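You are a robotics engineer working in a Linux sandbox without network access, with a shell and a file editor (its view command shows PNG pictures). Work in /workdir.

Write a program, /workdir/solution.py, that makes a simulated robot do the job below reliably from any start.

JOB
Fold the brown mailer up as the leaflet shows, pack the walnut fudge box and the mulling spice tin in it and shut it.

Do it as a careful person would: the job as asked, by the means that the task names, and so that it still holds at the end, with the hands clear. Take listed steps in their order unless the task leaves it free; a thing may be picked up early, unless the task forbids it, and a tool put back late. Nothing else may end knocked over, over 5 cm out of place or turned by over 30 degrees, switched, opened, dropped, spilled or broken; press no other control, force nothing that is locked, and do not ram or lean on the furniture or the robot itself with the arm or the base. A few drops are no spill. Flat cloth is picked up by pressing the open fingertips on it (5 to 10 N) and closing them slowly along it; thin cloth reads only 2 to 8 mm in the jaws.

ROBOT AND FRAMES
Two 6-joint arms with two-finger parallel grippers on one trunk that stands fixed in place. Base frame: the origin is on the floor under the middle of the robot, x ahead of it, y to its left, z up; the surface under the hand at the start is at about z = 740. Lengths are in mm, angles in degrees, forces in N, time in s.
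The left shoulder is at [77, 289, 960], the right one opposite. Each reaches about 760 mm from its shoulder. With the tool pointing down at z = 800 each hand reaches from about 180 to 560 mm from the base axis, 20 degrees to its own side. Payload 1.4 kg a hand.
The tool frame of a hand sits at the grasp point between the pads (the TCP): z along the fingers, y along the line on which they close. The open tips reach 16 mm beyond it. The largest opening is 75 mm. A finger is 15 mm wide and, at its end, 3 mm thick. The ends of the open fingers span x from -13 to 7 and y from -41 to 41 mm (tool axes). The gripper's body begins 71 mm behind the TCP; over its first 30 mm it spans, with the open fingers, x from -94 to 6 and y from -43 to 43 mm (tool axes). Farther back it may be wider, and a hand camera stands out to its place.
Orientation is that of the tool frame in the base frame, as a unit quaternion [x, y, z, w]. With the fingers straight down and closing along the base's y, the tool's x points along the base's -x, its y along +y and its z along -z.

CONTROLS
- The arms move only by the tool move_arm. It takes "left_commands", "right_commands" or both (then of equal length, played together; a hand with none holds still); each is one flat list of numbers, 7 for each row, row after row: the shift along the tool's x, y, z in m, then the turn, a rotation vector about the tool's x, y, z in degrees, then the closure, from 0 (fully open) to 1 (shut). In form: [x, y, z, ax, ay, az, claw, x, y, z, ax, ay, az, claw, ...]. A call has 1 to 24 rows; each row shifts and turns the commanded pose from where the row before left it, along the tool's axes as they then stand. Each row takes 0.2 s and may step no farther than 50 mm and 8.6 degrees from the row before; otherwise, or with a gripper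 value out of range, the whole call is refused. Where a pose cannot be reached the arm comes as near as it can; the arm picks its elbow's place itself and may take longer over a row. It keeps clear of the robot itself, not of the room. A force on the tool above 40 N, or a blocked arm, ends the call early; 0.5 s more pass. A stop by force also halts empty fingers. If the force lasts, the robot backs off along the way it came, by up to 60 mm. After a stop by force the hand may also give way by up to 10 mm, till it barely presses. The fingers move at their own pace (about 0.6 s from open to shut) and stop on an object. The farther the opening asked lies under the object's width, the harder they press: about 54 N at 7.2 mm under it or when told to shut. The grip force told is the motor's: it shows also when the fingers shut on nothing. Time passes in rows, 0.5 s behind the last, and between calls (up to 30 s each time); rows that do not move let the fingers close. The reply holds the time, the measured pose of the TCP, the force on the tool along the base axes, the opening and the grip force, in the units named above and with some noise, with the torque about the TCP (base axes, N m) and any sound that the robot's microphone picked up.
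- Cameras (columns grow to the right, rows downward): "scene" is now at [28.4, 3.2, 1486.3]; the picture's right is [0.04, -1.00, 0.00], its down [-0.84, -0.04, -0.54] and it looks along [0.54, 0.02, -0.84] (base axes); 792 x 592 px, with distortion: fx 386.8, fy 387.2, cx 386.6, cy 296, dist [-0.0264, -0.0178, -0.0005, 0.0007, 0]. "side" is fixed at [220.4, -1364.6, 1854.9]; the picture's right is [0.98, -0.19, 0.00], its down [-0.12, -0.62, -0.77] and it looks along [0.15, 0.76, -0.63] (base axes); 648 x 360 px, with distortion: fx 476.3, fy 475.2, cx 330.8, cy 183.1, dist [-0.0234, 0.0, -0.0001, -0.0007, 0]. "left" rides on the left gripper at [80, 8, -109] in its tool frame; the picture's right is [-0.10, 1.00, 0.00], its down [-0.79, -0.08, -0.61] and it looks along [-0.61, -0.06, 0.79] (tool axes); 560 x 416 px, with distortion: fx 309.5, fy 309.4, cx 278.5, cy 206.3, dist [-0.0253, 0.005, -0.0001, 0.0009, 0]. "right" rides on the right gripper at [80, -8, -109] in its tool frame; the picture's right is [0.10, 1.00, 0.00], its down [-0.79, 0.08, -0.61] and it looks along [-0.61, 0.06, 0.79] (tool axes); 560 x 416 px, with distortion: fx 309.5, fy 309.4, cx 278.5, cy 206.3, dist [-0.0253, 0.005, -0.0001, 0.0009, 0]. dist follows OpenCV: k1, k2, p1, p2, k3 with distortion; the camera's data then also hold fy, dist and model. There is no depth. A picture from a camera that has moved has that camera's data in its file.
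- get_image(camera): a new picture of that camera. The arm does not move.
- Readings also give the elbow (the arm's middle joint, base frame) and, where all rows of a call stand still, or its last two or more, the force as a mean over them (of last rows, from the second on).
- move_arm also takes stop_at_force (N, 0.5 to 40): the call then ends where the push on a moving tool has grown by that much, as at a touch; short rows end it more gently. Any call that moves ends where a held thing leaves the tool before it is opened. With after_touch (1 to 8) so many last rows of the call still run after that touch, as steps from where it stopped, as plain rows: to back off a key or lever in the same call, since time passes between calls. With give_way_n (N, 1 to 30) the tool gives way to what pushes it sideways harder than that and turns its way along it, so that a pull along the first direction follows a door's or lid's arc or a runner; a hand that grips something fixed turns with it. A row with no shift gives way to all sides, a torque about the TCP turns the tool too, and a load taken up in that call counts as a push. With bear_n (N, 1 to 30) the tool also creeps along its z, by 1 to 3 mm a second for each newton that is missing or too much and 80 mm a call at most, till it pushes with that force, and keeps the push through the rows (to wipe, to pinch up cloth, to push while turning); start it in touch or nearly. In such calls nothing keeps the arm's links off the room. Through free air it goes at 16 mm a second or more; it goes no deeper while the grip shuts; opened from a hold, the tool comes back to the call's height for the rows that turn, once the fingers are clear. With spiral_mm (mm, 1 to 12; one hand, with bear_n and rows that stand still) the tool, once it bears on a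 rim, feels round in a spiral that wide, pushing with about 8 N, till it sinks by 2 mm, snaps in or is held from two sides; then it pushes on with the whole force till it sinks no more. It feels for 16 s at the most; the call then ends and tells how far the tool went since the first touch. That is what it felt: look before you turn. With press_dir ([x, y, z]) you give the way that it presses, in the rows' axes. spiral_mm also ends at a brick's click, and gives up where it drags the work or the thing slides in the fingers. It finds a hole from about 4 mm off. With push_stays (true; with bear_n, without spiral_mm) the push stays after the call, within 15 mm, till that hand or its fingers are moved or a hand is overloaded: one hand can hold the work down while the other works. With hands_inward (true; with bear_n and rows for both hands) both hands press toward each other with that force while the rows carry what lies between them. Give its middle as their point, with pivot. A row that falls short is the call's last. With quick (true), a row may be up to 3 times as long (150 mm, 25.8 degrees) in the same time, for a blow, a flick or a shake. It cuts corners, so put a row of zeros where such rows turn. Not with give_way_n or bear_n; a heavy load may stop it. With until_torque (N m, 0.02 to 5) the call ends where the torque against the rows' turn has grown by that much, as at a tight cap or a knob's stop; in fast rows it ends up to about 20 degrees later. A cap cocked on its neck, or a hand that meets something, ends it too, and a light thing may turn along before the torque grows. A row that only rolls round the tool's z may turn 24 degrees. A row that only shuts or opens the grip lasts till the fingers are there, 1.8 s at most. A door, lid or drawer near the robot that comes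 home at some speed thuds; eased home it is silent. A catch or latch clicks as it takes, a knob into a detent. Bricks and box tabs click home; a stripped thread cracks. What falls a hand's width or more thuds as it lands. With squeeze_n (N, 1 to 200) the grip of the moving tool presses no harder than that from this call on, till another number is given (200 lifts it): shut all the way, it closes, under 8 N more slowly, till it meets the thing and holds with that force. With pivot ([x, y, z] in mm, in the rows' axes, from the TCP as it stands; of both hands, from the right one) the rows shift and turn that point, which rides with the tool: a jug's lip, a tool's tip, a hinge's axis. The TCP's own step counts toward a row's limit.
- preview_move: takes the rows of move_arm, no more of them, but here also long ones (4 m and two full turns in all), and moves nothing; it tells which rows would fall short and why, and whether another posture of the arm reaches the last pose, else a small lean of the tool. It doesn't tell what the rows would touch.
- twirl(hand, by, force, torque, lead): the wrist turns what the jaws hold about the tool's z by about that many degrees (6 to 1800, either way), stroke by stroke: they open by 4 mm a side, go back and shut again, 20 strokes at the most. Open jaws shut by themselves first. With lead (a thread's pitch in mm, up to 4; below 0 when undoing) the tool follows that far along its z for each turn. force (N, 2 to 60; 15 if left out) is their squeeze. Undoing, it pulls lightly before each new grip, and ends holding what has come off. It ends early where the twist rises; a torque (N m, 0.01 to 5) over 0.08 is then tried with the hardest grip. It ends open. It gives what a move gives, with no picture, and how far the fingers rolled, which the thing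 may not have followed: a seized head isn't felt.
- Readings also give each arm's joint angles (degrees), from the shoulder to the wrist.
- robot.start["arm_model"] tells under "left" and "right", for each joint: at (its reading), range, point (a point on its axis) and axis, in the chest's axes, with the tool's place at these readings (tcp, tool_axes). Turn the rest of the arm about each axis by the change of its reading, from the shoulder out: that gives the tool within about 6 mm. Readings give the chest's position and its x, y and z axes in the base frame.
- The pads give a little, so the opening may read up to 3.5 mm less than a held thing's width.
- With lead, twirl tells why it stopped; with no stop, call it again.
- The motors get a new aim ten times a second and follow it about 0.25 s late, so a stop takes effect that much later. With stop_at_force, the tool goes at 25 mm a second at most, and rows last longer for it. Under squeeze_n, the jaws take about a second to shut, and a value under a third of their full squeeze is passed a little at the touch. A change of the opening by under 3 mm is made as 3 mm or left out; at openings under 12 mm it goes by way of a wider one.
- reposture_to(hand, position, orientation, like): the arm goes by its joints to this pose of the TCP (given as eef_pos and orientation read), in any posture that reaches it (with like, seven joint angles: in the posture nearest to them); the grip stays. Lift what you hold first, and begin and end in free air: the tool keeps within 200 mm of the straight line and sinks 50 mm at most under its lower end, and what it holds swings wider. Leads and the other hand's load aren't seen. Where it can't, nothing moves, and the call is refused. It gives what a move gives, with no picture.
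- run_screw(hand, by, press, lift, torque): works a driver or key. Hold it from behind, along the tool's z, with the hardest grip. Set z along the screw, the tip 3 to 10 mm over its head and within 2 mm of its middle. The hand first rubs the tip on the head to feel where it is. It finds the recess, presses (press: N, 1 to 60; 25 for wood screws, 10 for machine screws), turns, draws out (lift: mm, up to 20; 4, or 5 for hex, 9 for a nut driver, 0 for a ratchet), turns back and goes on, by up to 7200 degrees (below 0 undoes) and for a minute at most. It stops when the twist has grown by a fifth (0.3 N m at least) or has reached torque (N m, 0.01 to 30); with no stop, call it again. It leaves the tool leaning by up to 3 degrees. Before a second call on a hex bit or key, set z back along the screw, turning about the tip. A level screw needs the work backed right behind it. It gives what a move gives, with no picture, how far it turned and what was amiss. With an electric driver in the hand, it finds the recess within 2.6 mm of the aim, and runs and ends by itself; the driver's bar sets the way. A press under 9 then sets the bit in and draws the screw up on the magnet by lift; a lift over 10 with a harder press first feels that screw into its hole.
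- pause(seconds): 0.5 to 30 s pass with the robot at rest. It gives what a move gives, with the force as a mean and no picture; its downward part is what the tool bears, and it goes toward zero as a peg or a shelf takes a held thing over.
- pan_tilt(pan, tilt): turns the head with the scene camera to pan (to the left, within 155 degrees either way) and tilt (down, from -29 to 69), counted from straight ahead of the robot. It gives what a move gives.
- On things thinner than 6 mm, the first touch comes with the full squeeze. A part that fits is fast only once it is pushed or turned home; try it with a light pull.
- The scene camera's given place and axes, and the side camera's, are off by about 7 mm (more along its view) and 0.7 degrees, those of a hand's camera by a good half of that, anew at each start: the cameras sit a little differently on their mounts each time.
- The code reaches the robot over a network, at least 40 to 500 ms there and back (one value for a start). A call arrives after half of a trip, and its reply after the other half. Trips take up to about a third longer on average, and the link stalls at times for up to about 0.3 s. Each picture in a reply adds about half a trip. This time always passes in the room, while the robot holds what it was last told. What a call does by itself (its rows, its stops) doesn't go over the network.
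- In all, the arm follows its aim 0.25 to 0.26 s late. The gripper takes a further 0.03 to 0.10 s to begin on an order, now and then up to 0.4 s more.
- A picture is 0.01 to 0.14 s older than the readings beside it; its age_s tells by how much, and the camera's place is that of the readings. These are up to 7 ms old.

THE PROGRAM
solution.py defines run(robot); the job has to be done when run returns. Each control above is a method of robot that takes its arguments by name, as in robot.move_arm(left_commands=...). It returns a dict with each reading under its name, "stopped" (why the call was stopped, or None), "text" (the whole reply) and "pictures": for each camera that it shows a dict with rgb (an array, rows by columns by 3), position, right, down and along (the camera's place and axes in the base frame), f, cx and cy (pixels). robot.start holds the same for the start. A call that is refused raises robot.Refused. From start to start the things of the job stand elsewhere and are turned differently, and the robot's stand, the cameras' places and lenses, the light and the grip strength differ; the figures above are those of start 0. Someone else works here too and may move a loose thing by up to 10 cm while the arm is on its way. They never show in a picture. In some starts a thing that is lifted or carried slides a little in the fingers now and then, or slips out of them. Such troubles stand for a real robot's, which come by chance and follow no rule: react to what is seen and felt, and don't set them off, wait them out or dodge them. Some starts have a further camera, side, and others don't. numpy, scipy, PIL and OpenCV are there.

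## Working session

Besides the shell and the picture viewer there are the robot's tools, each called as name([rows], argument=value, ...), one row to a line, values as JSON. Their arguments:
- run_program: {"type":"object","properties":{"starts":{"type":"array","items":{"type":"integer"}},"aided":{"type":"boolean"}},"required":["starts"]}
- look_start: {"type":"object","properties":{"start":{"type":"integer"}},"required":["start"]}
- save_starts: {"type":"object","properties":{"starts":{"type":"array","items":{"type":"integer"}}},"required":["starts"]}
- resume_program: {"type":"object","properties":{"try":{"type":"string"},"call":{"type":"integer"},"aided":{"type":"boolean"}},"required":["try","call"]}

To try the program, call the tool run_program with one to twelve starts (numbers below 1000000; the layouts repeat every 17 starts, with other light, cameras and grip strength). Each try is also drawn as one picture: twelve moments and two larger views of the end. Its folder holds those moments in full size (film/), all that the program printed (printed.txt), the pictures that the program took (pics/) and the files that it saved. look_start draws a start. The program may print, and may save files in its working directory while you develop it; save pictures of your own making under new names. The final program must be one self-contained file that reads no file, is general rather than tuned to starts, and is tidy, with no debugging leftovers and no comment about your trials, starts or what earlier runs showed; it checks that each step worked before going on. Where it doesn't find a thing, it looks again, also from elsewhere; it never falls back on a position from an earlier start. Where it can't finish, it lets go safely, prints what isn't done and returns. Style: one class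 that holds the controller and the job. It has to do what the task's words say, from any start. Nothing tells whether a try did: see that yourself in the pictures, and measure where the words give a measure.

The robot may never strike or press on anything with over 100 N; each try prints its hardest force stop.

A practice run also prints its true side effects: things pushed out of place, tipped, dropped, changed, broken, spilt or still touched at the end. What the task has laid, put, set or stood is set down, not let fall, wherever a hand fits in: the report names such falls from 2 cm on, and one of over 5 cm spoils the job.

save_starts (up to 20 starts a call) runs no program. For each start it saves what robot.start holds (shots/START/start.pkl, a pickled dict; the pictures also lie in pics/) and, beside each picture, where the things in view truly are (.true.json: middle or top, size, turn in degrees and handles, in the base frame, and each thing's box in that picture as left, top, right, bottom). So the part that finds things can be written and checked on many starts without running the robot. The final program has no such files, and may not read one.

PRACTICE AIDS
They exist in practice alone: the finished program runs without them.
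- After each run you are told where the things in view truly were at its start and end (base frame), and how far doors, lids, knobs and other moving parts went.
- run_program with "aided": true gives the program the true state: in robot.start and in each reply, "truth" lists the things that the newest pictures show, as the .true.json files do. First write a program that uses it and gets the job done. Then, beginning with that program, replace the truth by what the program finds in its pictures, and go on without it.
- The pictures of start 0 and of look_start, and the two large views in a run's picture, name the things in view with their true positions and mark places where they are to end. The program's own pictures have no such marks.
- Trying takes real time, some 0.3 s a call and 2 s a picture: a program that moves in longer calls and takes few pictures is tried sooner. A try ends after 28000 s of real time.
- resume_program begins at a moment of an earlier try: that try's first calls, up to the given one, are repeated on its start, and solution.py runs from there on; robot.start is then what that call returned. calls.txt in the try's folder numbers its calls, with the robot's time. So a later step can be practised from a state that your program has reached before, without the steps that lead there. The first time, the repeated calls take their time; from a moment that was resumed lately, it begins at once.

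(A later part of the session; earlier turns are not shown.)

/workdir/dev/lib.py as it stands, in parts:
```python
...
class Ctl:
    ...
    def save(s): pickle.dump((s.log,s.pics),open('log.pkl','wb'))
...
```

View /workdir/runs/088_start131/film.png

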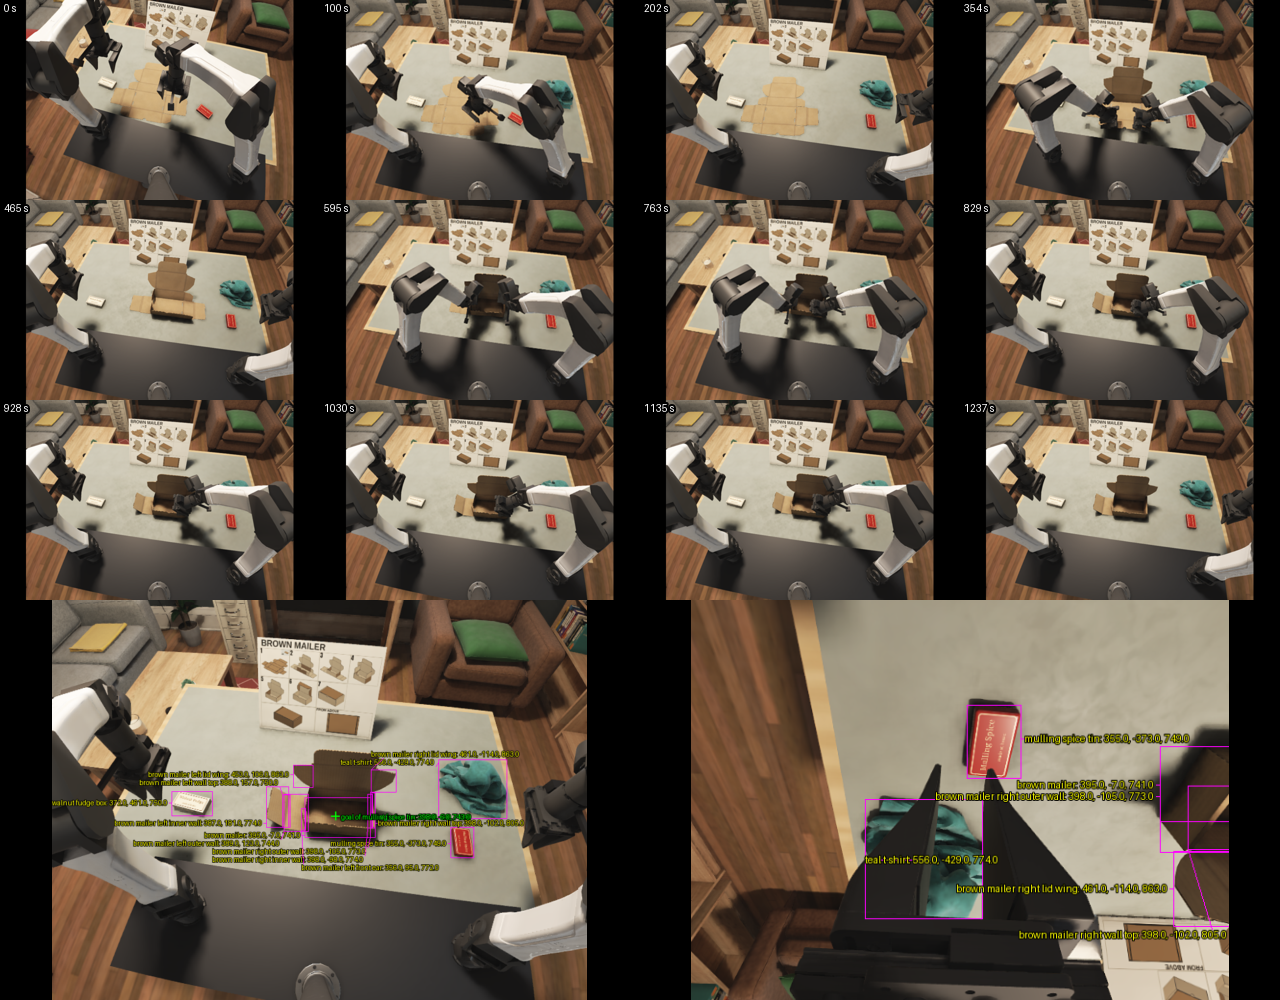

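```bash
cd /workdir; cmp solution.py tmp/solution_088.py && echo same; ls runs | tail -15; ls runs/088_start133/pics | tail -30; cat runs/088_start133/printed.txt; echo ----; cat runs/088_start131/printed.txt; ls runs/088_start131/pics | tail -40
```

```text
same
085_start128
086_start127
087_start128
088_start131
088_start132
088_start133
088_start134
088_start135
088_start136
088_start137
088_start138
088_start139
088_start140
088_start141
088_start142
514_scene.json
514_scene.png
522_scene.json
522_scene.png
535_scene.json
535_scene.png
538_scene.json
538_scene.png
544_scene.json
544_scene.png
558_scene.json
558_scene.png
561_scene.json
561_scene.png
585_scene.json
585_scene.png
588_left.json
588_left.png
593_scene.json
593_scene.png
607_scene.json
607_scene.png
610_left.json
610_left.png
615_scene.json
615_scene.png
629_scene.json
629_scene.png
632_left.json
632_left.png
The mailer is folded, packed and shut.
----
raise the front wall: a move was cut short (stopped in row 9 (left hand): the force on the tool passed its limit at 40 N (the readings are from after the stop); the commanded pose is now the measured one)
lock the left side wall: the tabs do not click home
lock the left side wall: the tabs do not click home
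lock the left side wall: the tabs do not click home
lock the left side wall: the tabs do not click home
lock the left side wall: the tabs do not click home
lock the left side wall: the tabs do not click home
Stopped, because it did not work in 6 tries. Not done: lock the left side wall, press the side walls home, pack the walnut fudge box, pack the mulling spice tin, fold the tuck flap, fold the left wing, fold the right wing, shut the lid.
322_scene.json
322_scene.png
359_scene.json
359_scene.png
362_scene.json
362_scene.png
368_scene.json
368_scene.png
426_scene.json
426_scene.png
429_scene.json
429_scene.png
437_scene.json
437_scene.png
495_scene.json
495_scene.png
498_scene.json
498_scene.png
504_scene.json
504_scene.png
562_scene.json
562_scene.png
565_scene.json
565_scene.png
571_scene.json
571_scene.png
627_scene.json
627_scene.png
630_scene.json
630_scene.png
638_scene.json
638_scene.png
695_scene.json
695_scene.png
698_scene.json
698_scene.png
704_scene.json
704_scene.png
761_scene.json
761_scene.png
```

```bash
cd /workdir; cat src/0_head.py; cat src/6_sides.py
```

```text
"""Fold a one-piece mailer with two arms, pack two things in it and shut it.

Lengths are in mm and angles in degrees. The mailer's frame has its origin on the table under
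the middle of its floor, with u toward the lid, v to the left and z up.
"""
import re
from collections import namedtuple
from contextlib import suppress
from functools import partial
from itertools import product

import cv2
import numpy as np
from scipy.ndimage import gaussian_filter, grey_closing, map_coordinates, maximum_filter
from scipy.optimize import least_squares
from scipy.spatial.transform import Rotation

LEFT, RIGHT = 1, -1
NAME = {LEFT: 'left', RIGHT: 'right'}
TABLE = 740.0
CARD = 3.0
TRIES = 6

# The arms: the joints that move, their stiffness (N m/rad), flex (deg/N m) and play (deg).
JOINTS = [0, 1, 3, 4, 5, 6]
STIFFNESS = np.array([350, 420, 300, 18, 17, 15.])
FLEX = np.array([0, .02, .08, .2, .1, .06])
PLAY = np.array([0, 0, 0, .14, .1, .1])
STRAIGHT = 24.0  # the elbow's angle is kept above this, well short of a stretched arm
OPEN = 75.0
TIP = np.array([0, 0, 16.])
# A finger's cross sections in the tool's frame: z, least x, greatest x, thickness.
FINGER = np.array([(-50, -90, 6, 28), (-35, -50, 6, 18), (-20, -35, 6, 10), (0, -15, 6, 5), (16, -2, 5.5, 2.5)])
# The hand's outermost points in the tool's frame: open fingertips, body and camera.
HULL = np.array([(x, y * side, z) for x, y, z in ((0, 41, 16), (6, 52, -66), (-94, 52, -52), (91, 19, -98))
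                 for side in (1, -1)], float)
# What is calibrated for each arm, with its spread: joint zeros, the base's shift and tilt,
# the camera's shift and turn on its mount, and a common scale.
SPREAD = np.array([4] * 6 + [15] * 3 + [.3] * 2 + [4, 4, 6] + [.5] * 3 + [.003])
TYPICAL = np.array([0] * 9 + [-.1, -.8] + [0] * 6 + [.005])

# The panels of the left half as they lie flat: parent, a point of the crease, its axis, corners.
PANELS = {
    'floor': (None, None, None, [(-59, 98), (59, 98)]),
    'front': ('floor', (-59, 0), (0, 1), [(-121.5, 95), (-59, 95)]),
    'back': ('floor', (59, 0), (0, -1), [(59, 95), (121.5, 95)]),
    'lid': ('back', (122, 0), (0, -1), [(122, 87), (236, 87)]),
    'tuck': ('lid', (236, 0), (0, -1), [(236, 82), (277, 82), (287, 77), (291.5, 67)]),
    'front ear': ('front', (0, 95), (1, 0), [(-118, 95), (-118, 124), (-103.5, 148.3), (-62, 148.3), (-62, 95)]),
    'back ear': ('back', (0, 95), (1, 0), [(62, 95), (62, 148.3), (103.5, 148.3), (118, 124), (118, 95)]),
    'outer': ('floor', (0, 98.2), (1, 0), [(-59.5, 98), (-59.5, 161), (59.5, 161), (59.5, 98)]),
    'top': ('outer', (0, 161.3), (1, 0), [(-56, 161.3), (-56, 168.6), (56, 168.6), (56, 161.3)]),
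    'inner': ('top', (0, 168.6), (1, 0), [(-56, 168.6), (-54.5, 227), (54.5, 227), (56, 168.6)]),
    'wing': ('lid', (0, 87), (1, 0), [(124, 87), (127, 98), (133, 108.5), (143, 120), (156, 131), (172, 140),
                                      (212, 140), (228, 87)]),
}
WHOLE = ('floor', 'front', 'back', 'lid', 'tuck')
# How a side's outer wall, top and inner wall may lie when it is not locked.
SPRUNG = (48, 50, 62), (20, 55, 45), (10, 22, 60), (45, 10, 10), (0, 0, 0)

# The things to pack, the lower one first: each with its size, the map in which it stands out from
# the table, the height at which its outline shows there, and the inset of a frame printed on it.
Thing = namedtuple('Thing', 'name length width height look level frame')
FUDGE = Thing('walnut fudge box', 110, 52, 20, 'pale', 20, 4.5)
TIN = Thing('mulling spice tin', 85, 50, 18, 'red', 12, None)

# A waypoint of a hand: its true pose, the jaws' opening, and the force that it is to bear.
Key = namedtuple('Key', 'pose width force', defaults=(None, (0, 0, 0)))


class Stuck(Exception):
    """A step that cannot be done or did not work."""


def unit(v):
    return np.asarray(v, float) / np.linalg.norm(v)


def turn(vector):
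    """The rotation matrix of a rotation vector given in degrees."""
    return cv2.Rodrigues(np.radians(np.asarray(vector, float)))[0]


def turn_of(matrix):
    """The rotation vector, in degrees, of a rotation matrix."""
    if np.trace(matrix) < 2.99:
        return np.degrees(cv2.Rodrigues(np.ascontiguousarray(matrix))[0].ravel())
    return np.degrees((matrix - matrix.T)[[2, 0, 1], [1, 2, 0]] / 2)


def rx(angle):
    return turn([angle, 0, 0])


def ry(angle):
    return turn([0, angle, 0])


def rz(angle):
    return turn([0, 0, angle])


def pose(point, axes=np.eye(3)):
    matrix = np.eye(4)
    matrix[:3, :3], matrix[:3, 3] = axes, point
    return matrix


def inverse(matrix):
    return pose(-matrix[:3, :3].T @ matrix[:3, 3], matrix[:3, :3].T)


def place(matrix, points):
    return np.asarray(points, float) @ matrix[:3, :3].T + matrix[:3, 3]


def twist(six):
    """The pose of a shift and a rotation vector."""
    return pose(six[:3], turn(six[3:]))


def twist_of(matrix):
    return np.r_[matrix[:3, 3], turn_of(matrix[:3, :3])]


def nearest_rotation(matrix):
    u, _, vt = np.linalg.svd(matrix)
    return u @ vt


def wrench(force, lever=(0, 0, 0)):
    """A force (N) with its moment (N mm) about the middle of the fingertips."""
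    return np.asarray(force, float) if len(force) == 6 else np.r_[force, np.cross(lever, force)]


def on_table(x, y, yaw=0.):
    return pose([x, y, TABLE], rz(yaw))


def grid(*axes):
    return np.stack(np.meshgrid(*axes, indexing='ij'), -1).reshape(-1, len(axes))


def raised(matrix, height):
    return pose([0, 0, height]) @ matrix


def panel_frames(folds):
    """For each (panel, side) the pose that takes its flat corners to where the folds put them."""
    frames = {('floor', 0): np.eye(4)}
    for name, (parent, point, axis, _) in list(PANELS.items())[1:]:
        for side in (0,) if name in WHOLE else (LEFT, RIGHT):
            crease = np.array([point[0], point[1] * side, CARD / 2])
            spin = turn(np.array([axis[0] * side, axis[1], 0]) * folds.get((name, side), 0))
            frames[name, side] = frames[parent, 0 if parent in WHOLE else side] @ pose(crease - spin @ crease, spin)
    return frames


def panel_corners(name, side):
    corners = np.array(PANELS[name][3], float)
    return corners * [1, side] if side else np.vstack([corners, corners[::-1] * [1, -1]])


def panels_met(eye, points, folds):
    """For each ray from the eye through a point, the number of the first panel that it meets, or -1."""
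    first, nearest = np.full(len(points), -1), np.full(len(points), np.inf)
    for number, (key, frame) in enumerate(panel_frames(folds).items()):
        start, ends = place(inverse(frame), eye), place(inverse(frame), points)
        for face in 0, CARD:
            reach = (face - start[2]) / (ends[:, 2] - start[2] + 1e-9)
            met = (reach < nearest) & (eye[2] + reach * (points[:, 2] - eye[2]) > 1)
            met &= within(panel_corners(*key), start + reach[:, None] * (ends - start))
            first[met], nearest[met] = number, reach[met]
    return first


def on_panels(folds, numbers, points):
    """Where the folds put points of the flat blank, each on the panel of its number."""
    frames = np.array(list(panel_frames(folds).values()))[numbers]
    return np.einsum('nij,nj->ni', frames[:, :3, :3], points) + frames[:, :3, 3]


def silhouette(eye, folds, spacing):
    """The mailer's outline from an eye: its points' panels, their places on the flat blank, and the way outward."""
    numbers, flat, ways = [], [], []
    for number, (key, frame) in enumerate(panel_frames(folds).items()):
        corners = panel_corners(*key)
        for a, b in zip(corners, np.roll(corners, -1, 0)):
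            length = np.linalg.norm(b - a)
            for along in np.linspace(3, length - 3, int(length / spacing) + 1) if length >= 9 else []:
                for face, sign in product((0, CARD), (1, -1)):
                    numbers.append(number)
                    flat.append([*a + (b - a) * along / length, face])
                    ways.append(sign * frame[:3, :2] @ (b - a))
    numbers, flat = np.array(numbers), np.array(flat)
    points = on_panels(folds, numbers, flat)
    outward = np.cross(ways, points - eye)
    outward /= np.linalg.norm(outward, axis=1)[:, None]
    inside, beside, beyond = (panels_met(eye, points + outward * step, folds) >= 0 for step in (-.2, .2, 7))
    keep = inside & ~beside & ~beyond & (points[:, 2] > 1)
    return numbers[keep], flat[keep], outward[keep]


def finger_surface(width):
    """Points on both fingers, in the tool's frame."""
    z = np.arange(-40., 16.5)
    low, high, thick = (np.interp(z, FINGER[:, 0], FINGER[:, k]) for k in (1, 2, 3))
    return np.vstack([np.c_[low + share * (high - low), side * (width / 2 + out * thick), z]
                      for share in (0, .5, 1) for out in (0, 1) for side in (1, -1)])


def within(corners, points):
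    """Which points lie inside a convex polygon."""
    edges, offsets = np.roll(corners, -1, 0) - corners, points[:, None, :2] - corners
    sides = edges[:, 0] * offsets[..., 1] - edges[:, 1] * offsets[..., 0]
    return (sides >= 0).all(1) | (sides <= 0).all(1)


def apart(a, b):
    """How far two poses on the table differ, at 150 mm from their middles."""
    offset = twist_of(inverse(a) @ b)
    return np.linalg.norm(offset[:2]) + 150 * abs(np.radians(offset[5]))


def side_folds(side, outer, top, inner):
    return {('outer', side): outer, ('top', side): top, ('inner', side): inner}


DOWN = np.diag([-1., 1, -1])


class MailerJob:
    """The controller of the two arms and the job that they do."""


    def clamp_key(self, hand, width=0., back=0., force=0.):
        """The waypoint with the front wall between the jaws."""
        lean, height = (52, 42) if all(map(self.stands, NAME)) else (35, 22)
        tilt = ry(min(self.folds['front', 0] + 1, 89) - 90)
        point = [-59, 45, CARD / 2] + tilt @ [0, 0, height + back]
        return Key(self.spot(hand, point, tilt @ rx(-lean) @ rz(-90) @ DOWN), width, (0, 0, force))

    def steady(self, hand, goal=None):
        """Take the front wall in the jaws, slide the mailer to where the other arm works best, and hold it down."""
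        self.approach({hand: [self.clamp_key(hand, 34, 110), self.clamp_key(hand, 34, 55)]})
        self.move({hand: self.clamp_key(hand, 34)}, 15)
        self.settle([hand])
        self.move({hand: [self.clamp_key(hand, 20, .3), self.clamp_key(hand, 10)]}, squeeze_n=30)
        self.hold([hand], 2, 0)
        goal = self.home if goal is None else goal
        if apart(self.box, goal) > 14:
            start, self.box = self.clamp_key(hand).pose, goal
            self.move({hand: [raised(start, 2), raised(self.clamp_key(hand).pose, 2)]}, 12)
            self.settle([hand])
        self.move({hand: self.clamp_key(hand, force=10)})
        self.refit()

    def let_go(self, hand):
        self.move({hand: self.key[hand].pose})
        self.hold([hand], 2, 35)
        clear = raised(self.key[hand].pose, 70)
        self.move({hand: [clear, pose([0, 130 * hand, 30]) @ clear]}, 25)

    def ear_key(self, hand, wall, angle, gap=0., push=0.):
        """The waypoint with the shut fingers against an ear's outside, low down and near its end."""
        end, folds = (1 if wall == 'back' else -1), {wall: self.folds[wall, 0], wall + ' ear': angle}
        frame = panel_frames({(wall, 0): folds[wall], (wall + ' ear', LEFT): angle})[wall + ' ear', LEFT]
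        low, high = place(frame, [(end * 59, 134, 0), (end * 119, 134, 0)])
        point = low + (high - low) * max(.2, (20 - low[2]) / (high - low)[2])
        swing = np.interp(angle, [0, 140], [15, 35] if end > 0 else [12, 15])
        axes = rz(swing) @ rx(-52) @ rz(30 - swing if end > 0 else np.interp(angle, [0, 90], [-15, 5])) @ DOWN
        return self.against(hand, wall + ' ear', folds, point, axes, -frame[:3, 2], gap, push * (1 + angle / 75))

    def fold_ear(self, hand, wall):
        """Sweep an ear round well past square, so that it stays in."""
        start = self.ear_key(hand, wall, 0, 10)
        outside = start._replace(pose=self.box @ pose([0, 45 * hand, 25]) @ inverse(self.box) @ start.pose)
        self.travel({hand: [outside._replace(pose=raised(outside.pose, 60)), outside]})
        self.move({hand: [start] + [self.ear_key(hand, wall, angle, push=1) for angle in range(10, 151, 10)]}, 11)
        self.dbg('ear', [hand])
        self.robot.pause(seconds=2)
        loose = [self.ear_key(hand, wall, angle, (150 - angle) / 10) for angle in range(135, 59, -15)]
        self.move({hand: loose + [self.box @ pose([0, 50 * hand, 45]) @ inverse(self.box) @ loose[-1].pose]}, 18)
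        self.dbg('loose', [hand])

    def fold_ears(self, hand):
        self.steady(-hand)
        for wall in 'back', 'front':
            if self.folds[wall + ' ear', hand] < 70:
                self.fold_ear(hand, wall)
        self.park([hand])
        self.let_go(-hand)

    def ears_in(self, side):
        ears = [(wall + ' ear', side) for wall in ('back', 'front')]
        self.survey(*([{ear: angle} for angle in (88, 0, 25, 50)] for ear in ears))
        return all(self.folds[ear] > 70 for ear in ears)

    def under_key(self, hand, angle, radius, gap=0., push=0.):
        """The waypoint with the shut fingers against the outside of the side panels, standing straight at the angle."""
        point = np.array([-10, 98.2, CARD / 2]) + rx(angle) @ [0, radius, 0]
        return self.against(hand, 'inner', dict(outer=angle), point, ry(-15) @ rx(-48) @ DOWN, rx(angle) @ [0, 0, -1],
                            gap, push)

    def fork_key(self, hand, u, v, z, lean, pitch, width, force=(0, 0, 0)):
        """The waypoint with the inner fingertip at a point, and the other finger outside the side wall."""
        goal = self.spot(hand, [u, v, z], rx(-lean) @ ry(-pitch) @ DOWN, [3, -width / 2, 16])
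        return Key(goal, width, self.box[:3, :3] @ (np.array(force) * [1, hand, 1]))

    def raise_side(self, hand):
        """Tip the mailer to get the fingers under a side's panels, and stand those upright."""
        axes, held = ry(-15) @ rx(-48) @ DOWN, self.key[-hand]
        edge = self.box @ pose([0, -227 * hand, 0])
        tilt = edge @ pose([0, 0, 1], rx(4.5 * hand)) @ inverse(edge)
        self.travel({hand: [Key(self.spot(hand, [-10, 250, 80], axes), 0), self.spot(hand, [-10, 245, 20], axes)]})
        self.move({-hand: [held.pose, tilt @ held.pose], hand: self.spot(hand, [-10, 240, 11], axes)}, 5)
        self.settle([hand])
        self.dbg('tilt')
        self.move({hand: self.spot(hand, [-10, 210, 9], axes)}, 10)
        self.move({-hand: [held.pose, held]}, 5)
        self.dbg('under')
        stages = (20, 108), (35, 108), (50, 104), (65, 95), (80, 88), (88, 85)
        self.move({hand: [self.under_key(hand, angle, radius, push=1.5) for angle, radius in stages]}, 12)
        self.dbg('side', [hand])

    def bend_side(self, hand):
        """Bend the inner wall over with one finger, while the other keeps the outer wall upright.

        A side that has been bent before and has sprung open is caught between the open fingers instead."""
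        stages = [(0, 58, 84, 45, 32, 59), (0, 55, 71, 38, 35, 57), (0, 56, 60, 32, 35, 53)]
        if self.folds['top', hand] + self.folds['inner', hand] < 50:
            self.raise_side(hand)
            stages = [(-5, 88, 97, 48, 20, 25), (0, 68.5, 98, 48, 28, 47), *stages]
        else:
            self.travel({hand: [self.fork_key(hand, 0, 175, z, 55, 25, OPEN) for z in (160, 95)]})
            self.move({hand: [self.fork_key(hand, 0, v, z, 55, 25, OPEN)
                              for v, z in ((140, 73), (107, 73), (90, 92))]}, 10)
            stages = [(0, 63, 95, 50, 28, 72), *stages]
        self.move({hand: [self.fork_key(hand, *stage) for stage in stages]}, 7, squeeze_n=200)
        self.dbg('bent', [hand])

    def straddle_key(self, hand, z, width, force=0):
        """The waypoint with a side wall between the jaws, and the gripper's body over its top."""
        return Key(self.spot(hand, [25, 94.5, z], ry(-48) @ DOWN), width, (0, 0, force))

    def catch_side(self, hand):
        """Take a side wall that stands without being locked between the jaws, before it can spring open."""
        self.approach({hand: [self.straddle_key(hand, z, 50) for z in (130, 100)]})
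        self.move({hand: [self.straddle_key(hand, 36, 50), self.straddle_key(hand, 30, 20)]}, 10, squeeze_n=200)
        self.dbg('caught', [hand])

    def lock_side(self, hand):
        """Roll the inner wall down, squeeze its tabs to their slots, and press them home with the gripper's body.

        The finger rises as it pushes, so that the tabs ride over the floor instead of jamming on it."""
        fork, straddle = partial(self.fork_key, hand), partial(self.straddle_key, hand)
        if not self.stands(hand):
            self.move({hand: [fork(5, 58, 48, 25, 38, 46), fork(15, 63, 28, 9, 44, 39)]}, 6)
        for rise in 3, 6, 6, 9:
            self.move({hand: [fork(17, 65, 24, 6, 45, 37), fork(20, 70, 18, 2, 46, 32)]}, 6, squeeze_n=200)
            self.dbg('low', [hand])
            self.move({hand: [fork(21, 73, 20 + rise, 2, 46, 29), fork(22, 80, 23 + rise, 3, 47, 22),
                              straddle(27 + rise, 17)]}, 3)
            self.dbg('risen', [hand])
            self.hold([hand], 5, 0)
            self.dbg('shut', [hand])
            if self.opening(hand) < 13:
                self.hold([hand], 2, 0, squeeze_n=7)
            if self.opening(hand) < 13 and self.squeeze(hand) < 20:
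                for z, force in (18, 6), (15.5, 11), (14, 15), (12, 18):
                    self.move({hand: straddle(z, 0, force)}, 2)
                    self.dbg('pressed', [hand])
                    if self.felt(hand)[2] > (20 if 'click' in self.heard else 28):
                        break
                self.move({hand: straddle(17, 16)}, 3, squeeze_n=200)
            if 'click' in self.heard:
                self.move({hand: [straddle(20, 40), straddle(24, 44)]}, 4, squeeze_n=200)
                self.move({hand: straddle(100, 44)}, 20)
                self.dbg('off', [hand])
                return
        raise Stuck('the tabs do not click home')

    def seat_tops(self):
        """Press the tops of the side walls flat, after locking anew any that has sprung open.

        They are so narrow that a fingertip may miss them, so each is pressed at two places across it."""
        def keys(v, *stages):
            return {hand: [Key(self.spot(hand, [-15, v, z], rx(-15) @ ry(-28) @ DOWN), 0, (0, 0, force))
                           for z, force in stages] for hand in NAME}

        for hand in set(NAME) - self.clicked:
            self.attempt(f'lock the {NAME[hand]} side wall', partial(self.fold_side, hand),
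                         partial(self.side_locked, hand))
        self.approach(keys(95, (130, 0), (80, 0)))
        for v in 95, 92.5:
            self.move(keys(v, (73, 0)))
            self.settle(NAME)
            self.move(keys(v, (68, 0), (65, 14)), 3)
            self.dbg('seated')
            self.move(keys(v, (70, 0), (78, 0)), 12)
        self.move(keys(92.5, (120, 0)), 12)

    def ear_clamp(self, hand, wall, width=0., back=0., force=0.):
        """The waypoint with a back ear between the jaws, with the back wall at the given angle."""
        axes = ry(48 - min(wall, 90)) @ DOWN
        point = np.array([59, 95, CARD / 2]) + ry(-wall) @ [20, 0, 34] - axes[:, 2] * back
        return Key(self.spot(hand, point, axes, TIP + [2, 0, 0]), width, (0, 0, force))

    def prop_back(self, hand):
        """Take a back ear in the jaws, and hold the back wall upright by it."""
        wall = self.folds['back', 0]
        self.travel({hand: [self.ear_clamp(hand, wall, 35, 90), self.ear_clamp(hand, wall, 35, 50)]})
        self.move({hand: self.ear_clamp(hand, wall, 35)}, 15)
        self.settle([hand])
        self.hold([hand], 3, 0)
        self.dbg('clamped', [hand])
        self.move({hand: [self.ear_clamp(hand, angle, force=force)
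                          for angle, force in zip(np.linspace(wall, 95, 5)[1:], (4, 7, 9, 10))]}, 3)
        self.dbg('propped', [hand])
        self.move({hand: self.ear_clamp(hand, 85, force=3)}, 2)
        self.dbg('eased', [hand])

    def unprop(self, hand):
        self.move({hand: self.ear_clamp(hand, 90)})
        self.hold([hand], 2, 30)
        self.move({hand: raised(self.key[hand].pose, 80)}, 20)

    def fold_side(self, hand):
        """Stand a side wall up and lock it; till one is locked, the other hand has to keep the back wall upright."""
        self.heard = ''
        if self.stands(hand):
            self.catch_side(hand)
            self.steady(-hand, self.box)
        else:
            self.steady(-hand)
            self.bend_side(hand)
        if -hand not in self.clicked:
            self.let_go(-hand)
            self.prop_back(-hand)
            self.lock_side(hand)
            self.unprop(-hand)
        else:
            self.lock_side(hand)
            self.let_go(-hand)

    def stands(self, side):
        return self.folds['outer', side] > 80

    def side_locked(self, side):
        """Whether a side wall stands, and its tabs have been heard to click home."""
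        loose = {} if self.stands(-side) else {('front', 0): 85, ('back', 0): 68}
        self.survey([{**side_folds(side, 90, 90, 90), ('front', 0): 89, ('back', 0): 89}]
                    + [{**side_folds(side, *angles), **loose} for angles in SPRUNG])
        if not self.stands(side):
            self.clicked.discard(side)
        elif 'click' in self.heard:
            self.clicked.add(side)
        self.heard = ''
        return side in self.clicked
```

```bash
cd /workdir; python3 - <<'E'
from PIL import Image
import glob
def mont(fs,out,cols=3,crop=None,scale=1.0):
    ims=[Image.open(f).convert('RGB') for f in fs]
    if crop: ims=[i.crop(crop) if i.size[0]>700 else i for i in ims]
    w=max(i.size[0] for i in ims);h=max(i.size[1] for i in ims)
    rows=(len(ims)+cols-1)//cols
    M=Image.new('RGB',(w*cols,h*rows))
    for k,i in enumerate(ims): M.paste(i,((k%cols)*w,(k//cols)*h))
    M=M.resize((int(M.size[0]*scale),int(M.size[1]*scale)),Image.LANCZOS)
    M.save(out)
p='runs/088_start133/pics/'
mont([p+x for x in ['544_scene.png','561_scene.png','585_scene.png','607_scene.png','629_scene.png','632_left.png']],'tmp/m133.png',3,(120,100,680,520),1.0)
p='runs/088_start131/pics/'
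mont([p+x for x in ['359_scene.png','362_scene.png','368_scene.png','426_scene.png','429_scene.png','495_scene.png']],'tmp/m131.png',3,(120,100,680,520),1.0)
E
ls runs/088_start131 runs/088_start133
```

```text
runs/088_start131:
calls.txt
film
film.png
pics
printed.txt
solution.py

runs/088_start133:
calls.txt
film
film.png
pics
printed.txt
solution.py
```

View /workdir/tmp/m133.png

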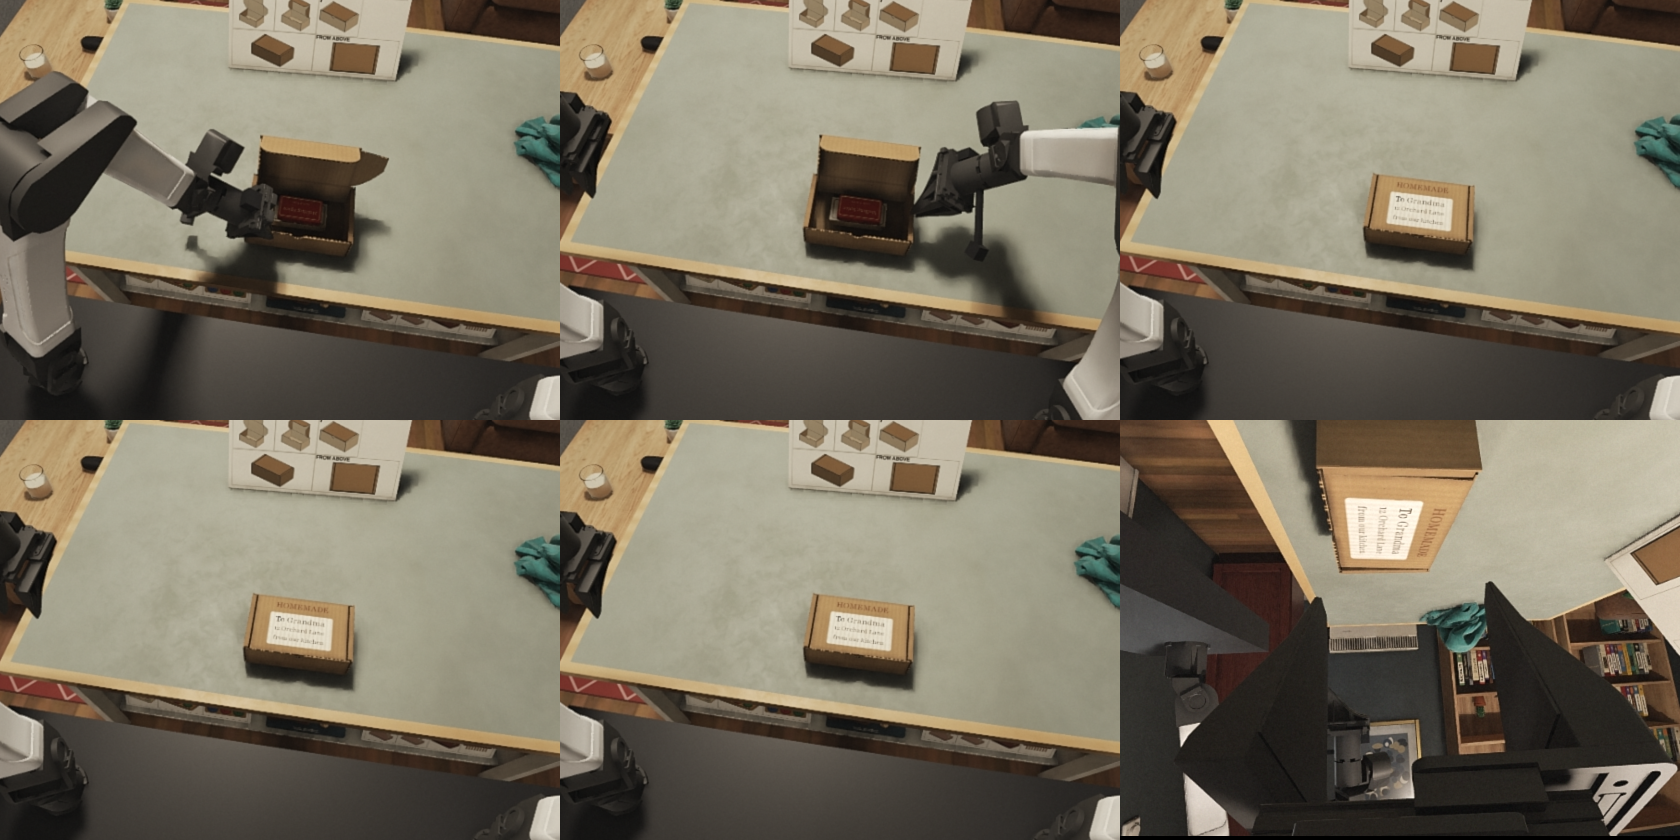

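View /workdir/tmp/m131.png

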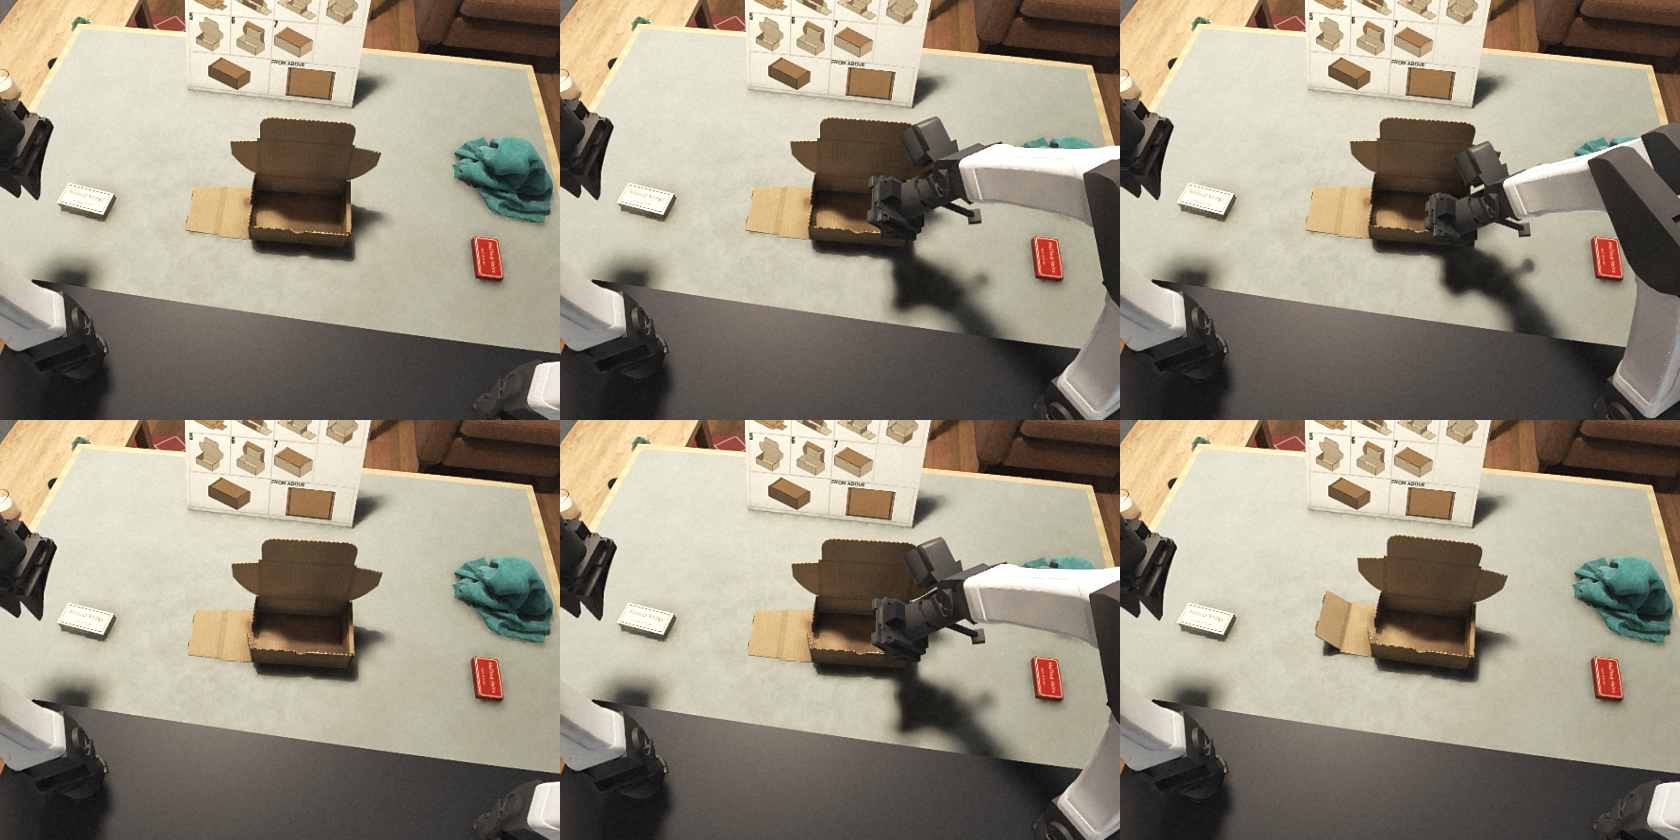

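```bash
cd /workdir; sed -n 358,440p runs/088_start131/calls.txt | cut -c1-220; ls runs/088_start131/film; cat src/8_job.py
```

```text
358 663.0 s move_arm
359 665.0 s move_arm
360 667.0 s move_arm
361 668.8 s move_arm
362 669.8 s move_arm
363 672.0 s move_arm
364 673.1 s move_arm
365 673.9 s move_arm
366 675.2 s move_arm
367 676.5 s move_arm
368 677.9 s move_arm
369 680.3 s move_arm
370 682.1 s move_arm
371 683.1 s move_arm
372 685.5 s move_arm
373 686.5 s move_arm
374 687.4 s move_arm
375 688.2 s move_arm
376 689.4 s move_arm
377 690.8 s move_arm
378 692.5 s move_arm
379 693.7 s move_arm
380 695.1 s move_arm
381 696.8 s move_arm
382 698.0 s move_arm
383 701.6 s move_arm
384 702.5 s reposture_to
385 706.5 s move_arm
386 707.4 s reposture_to
387 707.5 s get_image
388 713.6 s move_arm
389 714.4 s reposture_to
390 714.5 s get_image
391 716.4 s move_arm
392 717.2 s move_arm
393 719.1 s move_arm
394 720.9 s move_arm
395 721.9 s move_arm
396 722.7 s move_arm
397 723.7 s move_arm
398 723.8 s get_image
399 727.8 s move_arm
400 728.6 s reposture_to
401 730.4 s move_arm
402 731.2 s move_arm
403 732.7 s move_arm
404 734.5 s move_arm
405 738.4 s move_arm
406 742.3 s move_arm
407 744.4 s move_arm
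408 745.4 s move_arm
409 747.7 s move_arm
410 749.5 s move_arm
411 750.6 s move_arm
412 752.9 s move_arm
413 753.9 s move_arm
414 754.7 s move_arm
415 755.5 s move_arm
416 756.8 s move_arm
417 758.7 s move_arm
418 761.2 s move_arm
419 763.0 s move_arm
420 764.1 s move_arm
421 766.4 s move_arm
422 767.9 s move_arm
423 768.7 s move_arm
424 769.8 s move_arm
425 771.0 s move_arm
426 772.4 s move_arm
427 774.4 s move_arm
428 776.3 s move_arm
429 777.3 s move_arm
430 779.5 s move_arm
431 780.5 s move_arm
432 781.9 s move_arm
433 782.7 s move_arm
434 783.9 s move_arm
435 785.9 s move_arm
436 788.1 s move_arm
437 789.9 s move_arm
438 790.9 s move_arm
439 793.4 s move_arm
440 794.4 s move_arm
00_0s.png
01_100s.png
02_202s.png
03_354s.png
04_465s.png
05_595s.png
06_763s.png
07_829s.png
08_928s.png
09_1030s.png
10_1135s.png
11_1237s.png

    # ---------------------------------------------------------------- the job

    def withdraw(self):
        """Put down what the hands carry, let go of the card, and draw the hands clear."""
        def draw_back(hand):
            self.rebase(hand)
            start = self.key[hand].pose
            if start[2, 3] < TABLE + 210:
                self.hold([hand], 3, min(OPEN, self.opening(hand) + 20))
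                self.move({hand: raised(start @ pose([0, 0, -45]), 10)}, 12)
                self.move({hand: raised(self.key[hand].pose, 50)}, 20)

        def put_back(hand, goal):
            start = self.key[hand].pose
            self.travel({hand: [raised(start, max(0, TABLE + 110 - start[2, 3])), raised(goal, 40)]})
            self.set_down({hand: goal})

        moves = [partial(put_back, hand, goal) for hand, goal in self.held.items() if self.holds(hand)]
        for move in moves + [partial(draw_back, hand) for hand in NAME] + [partial(self.park, [hand]) for hand in NAME]:
            with suppress(Stuck):
                move()
        self.held = {}

    def steps(self):
        """The job's steps, each with what does it and what tells that it is done."""
        def step(name, action, check, *arguments):
            return name, partial(action, *arguments), partial(check, *arguments)

        return [
            *(step(f'measure the {NAME[hand]} arm', self.calibrate, self.calibrated, hand) for hand in NAME),
            step('clear the way', self.clear_way, lambda: not self.in_the_way()),
            step('lay the blank square', self.slide, self.lies_square),
            *(step(f'raise the {wall} wall', self.raise_wall, self.wall_stands, wall) for wall in ('back', 'front')),
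            *(step(f'fold the {NAME[hand]} ears in', self.fold_ears, self.ears_in, hand) for hand in NAME),
            *(step(f'lock the {NAME[hand]} side wall', self.fold_side, self.side_locked, hand)
              for hand in (RIGHT, LEFT)),
            step('press the side walls home', self.seat_tops, lambda: all(map(self.side_locked, NAME))),
            *(step(f'pack the {thing.name}', self.pack, self.packed, thing) for thing in (FUDGE, TIN)),
            step('fold the tuck flap', self.fold_tuck, self.tuck_bent),
            *(step(f'fold the {NAME[hand]} wing', self.fold_wing, self.wing_in, hand) for hand in NAME),
            step('shut the lid', self.shut, self.is_shut)]

    def attempt(self, name, action, check):
        """Do a step, and do it again till it is seen to be done."""
        for _ in range(TRIES):
            try:
                action()
                self.park()
            except Stuck as reason:
                print(f'{name}: {reason}')
                self.withdraw()
            if check():
                return
        raise Stuck(f'it did not work in {TRIES} tries')

    def run(self):
        steps = self.steps()
        try:
            self.park()
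            self.find_blank()
            while steps:
                self.attempt(*steps[0])
                steps.pop(0)
            print('The mailer is folded, packed and shut.')
        except Stuck as reason:
            self.withdraw()
            print(f"Stopped, because {reason}. Not done: {', '.join(step[0] for step in steps)}.")
```

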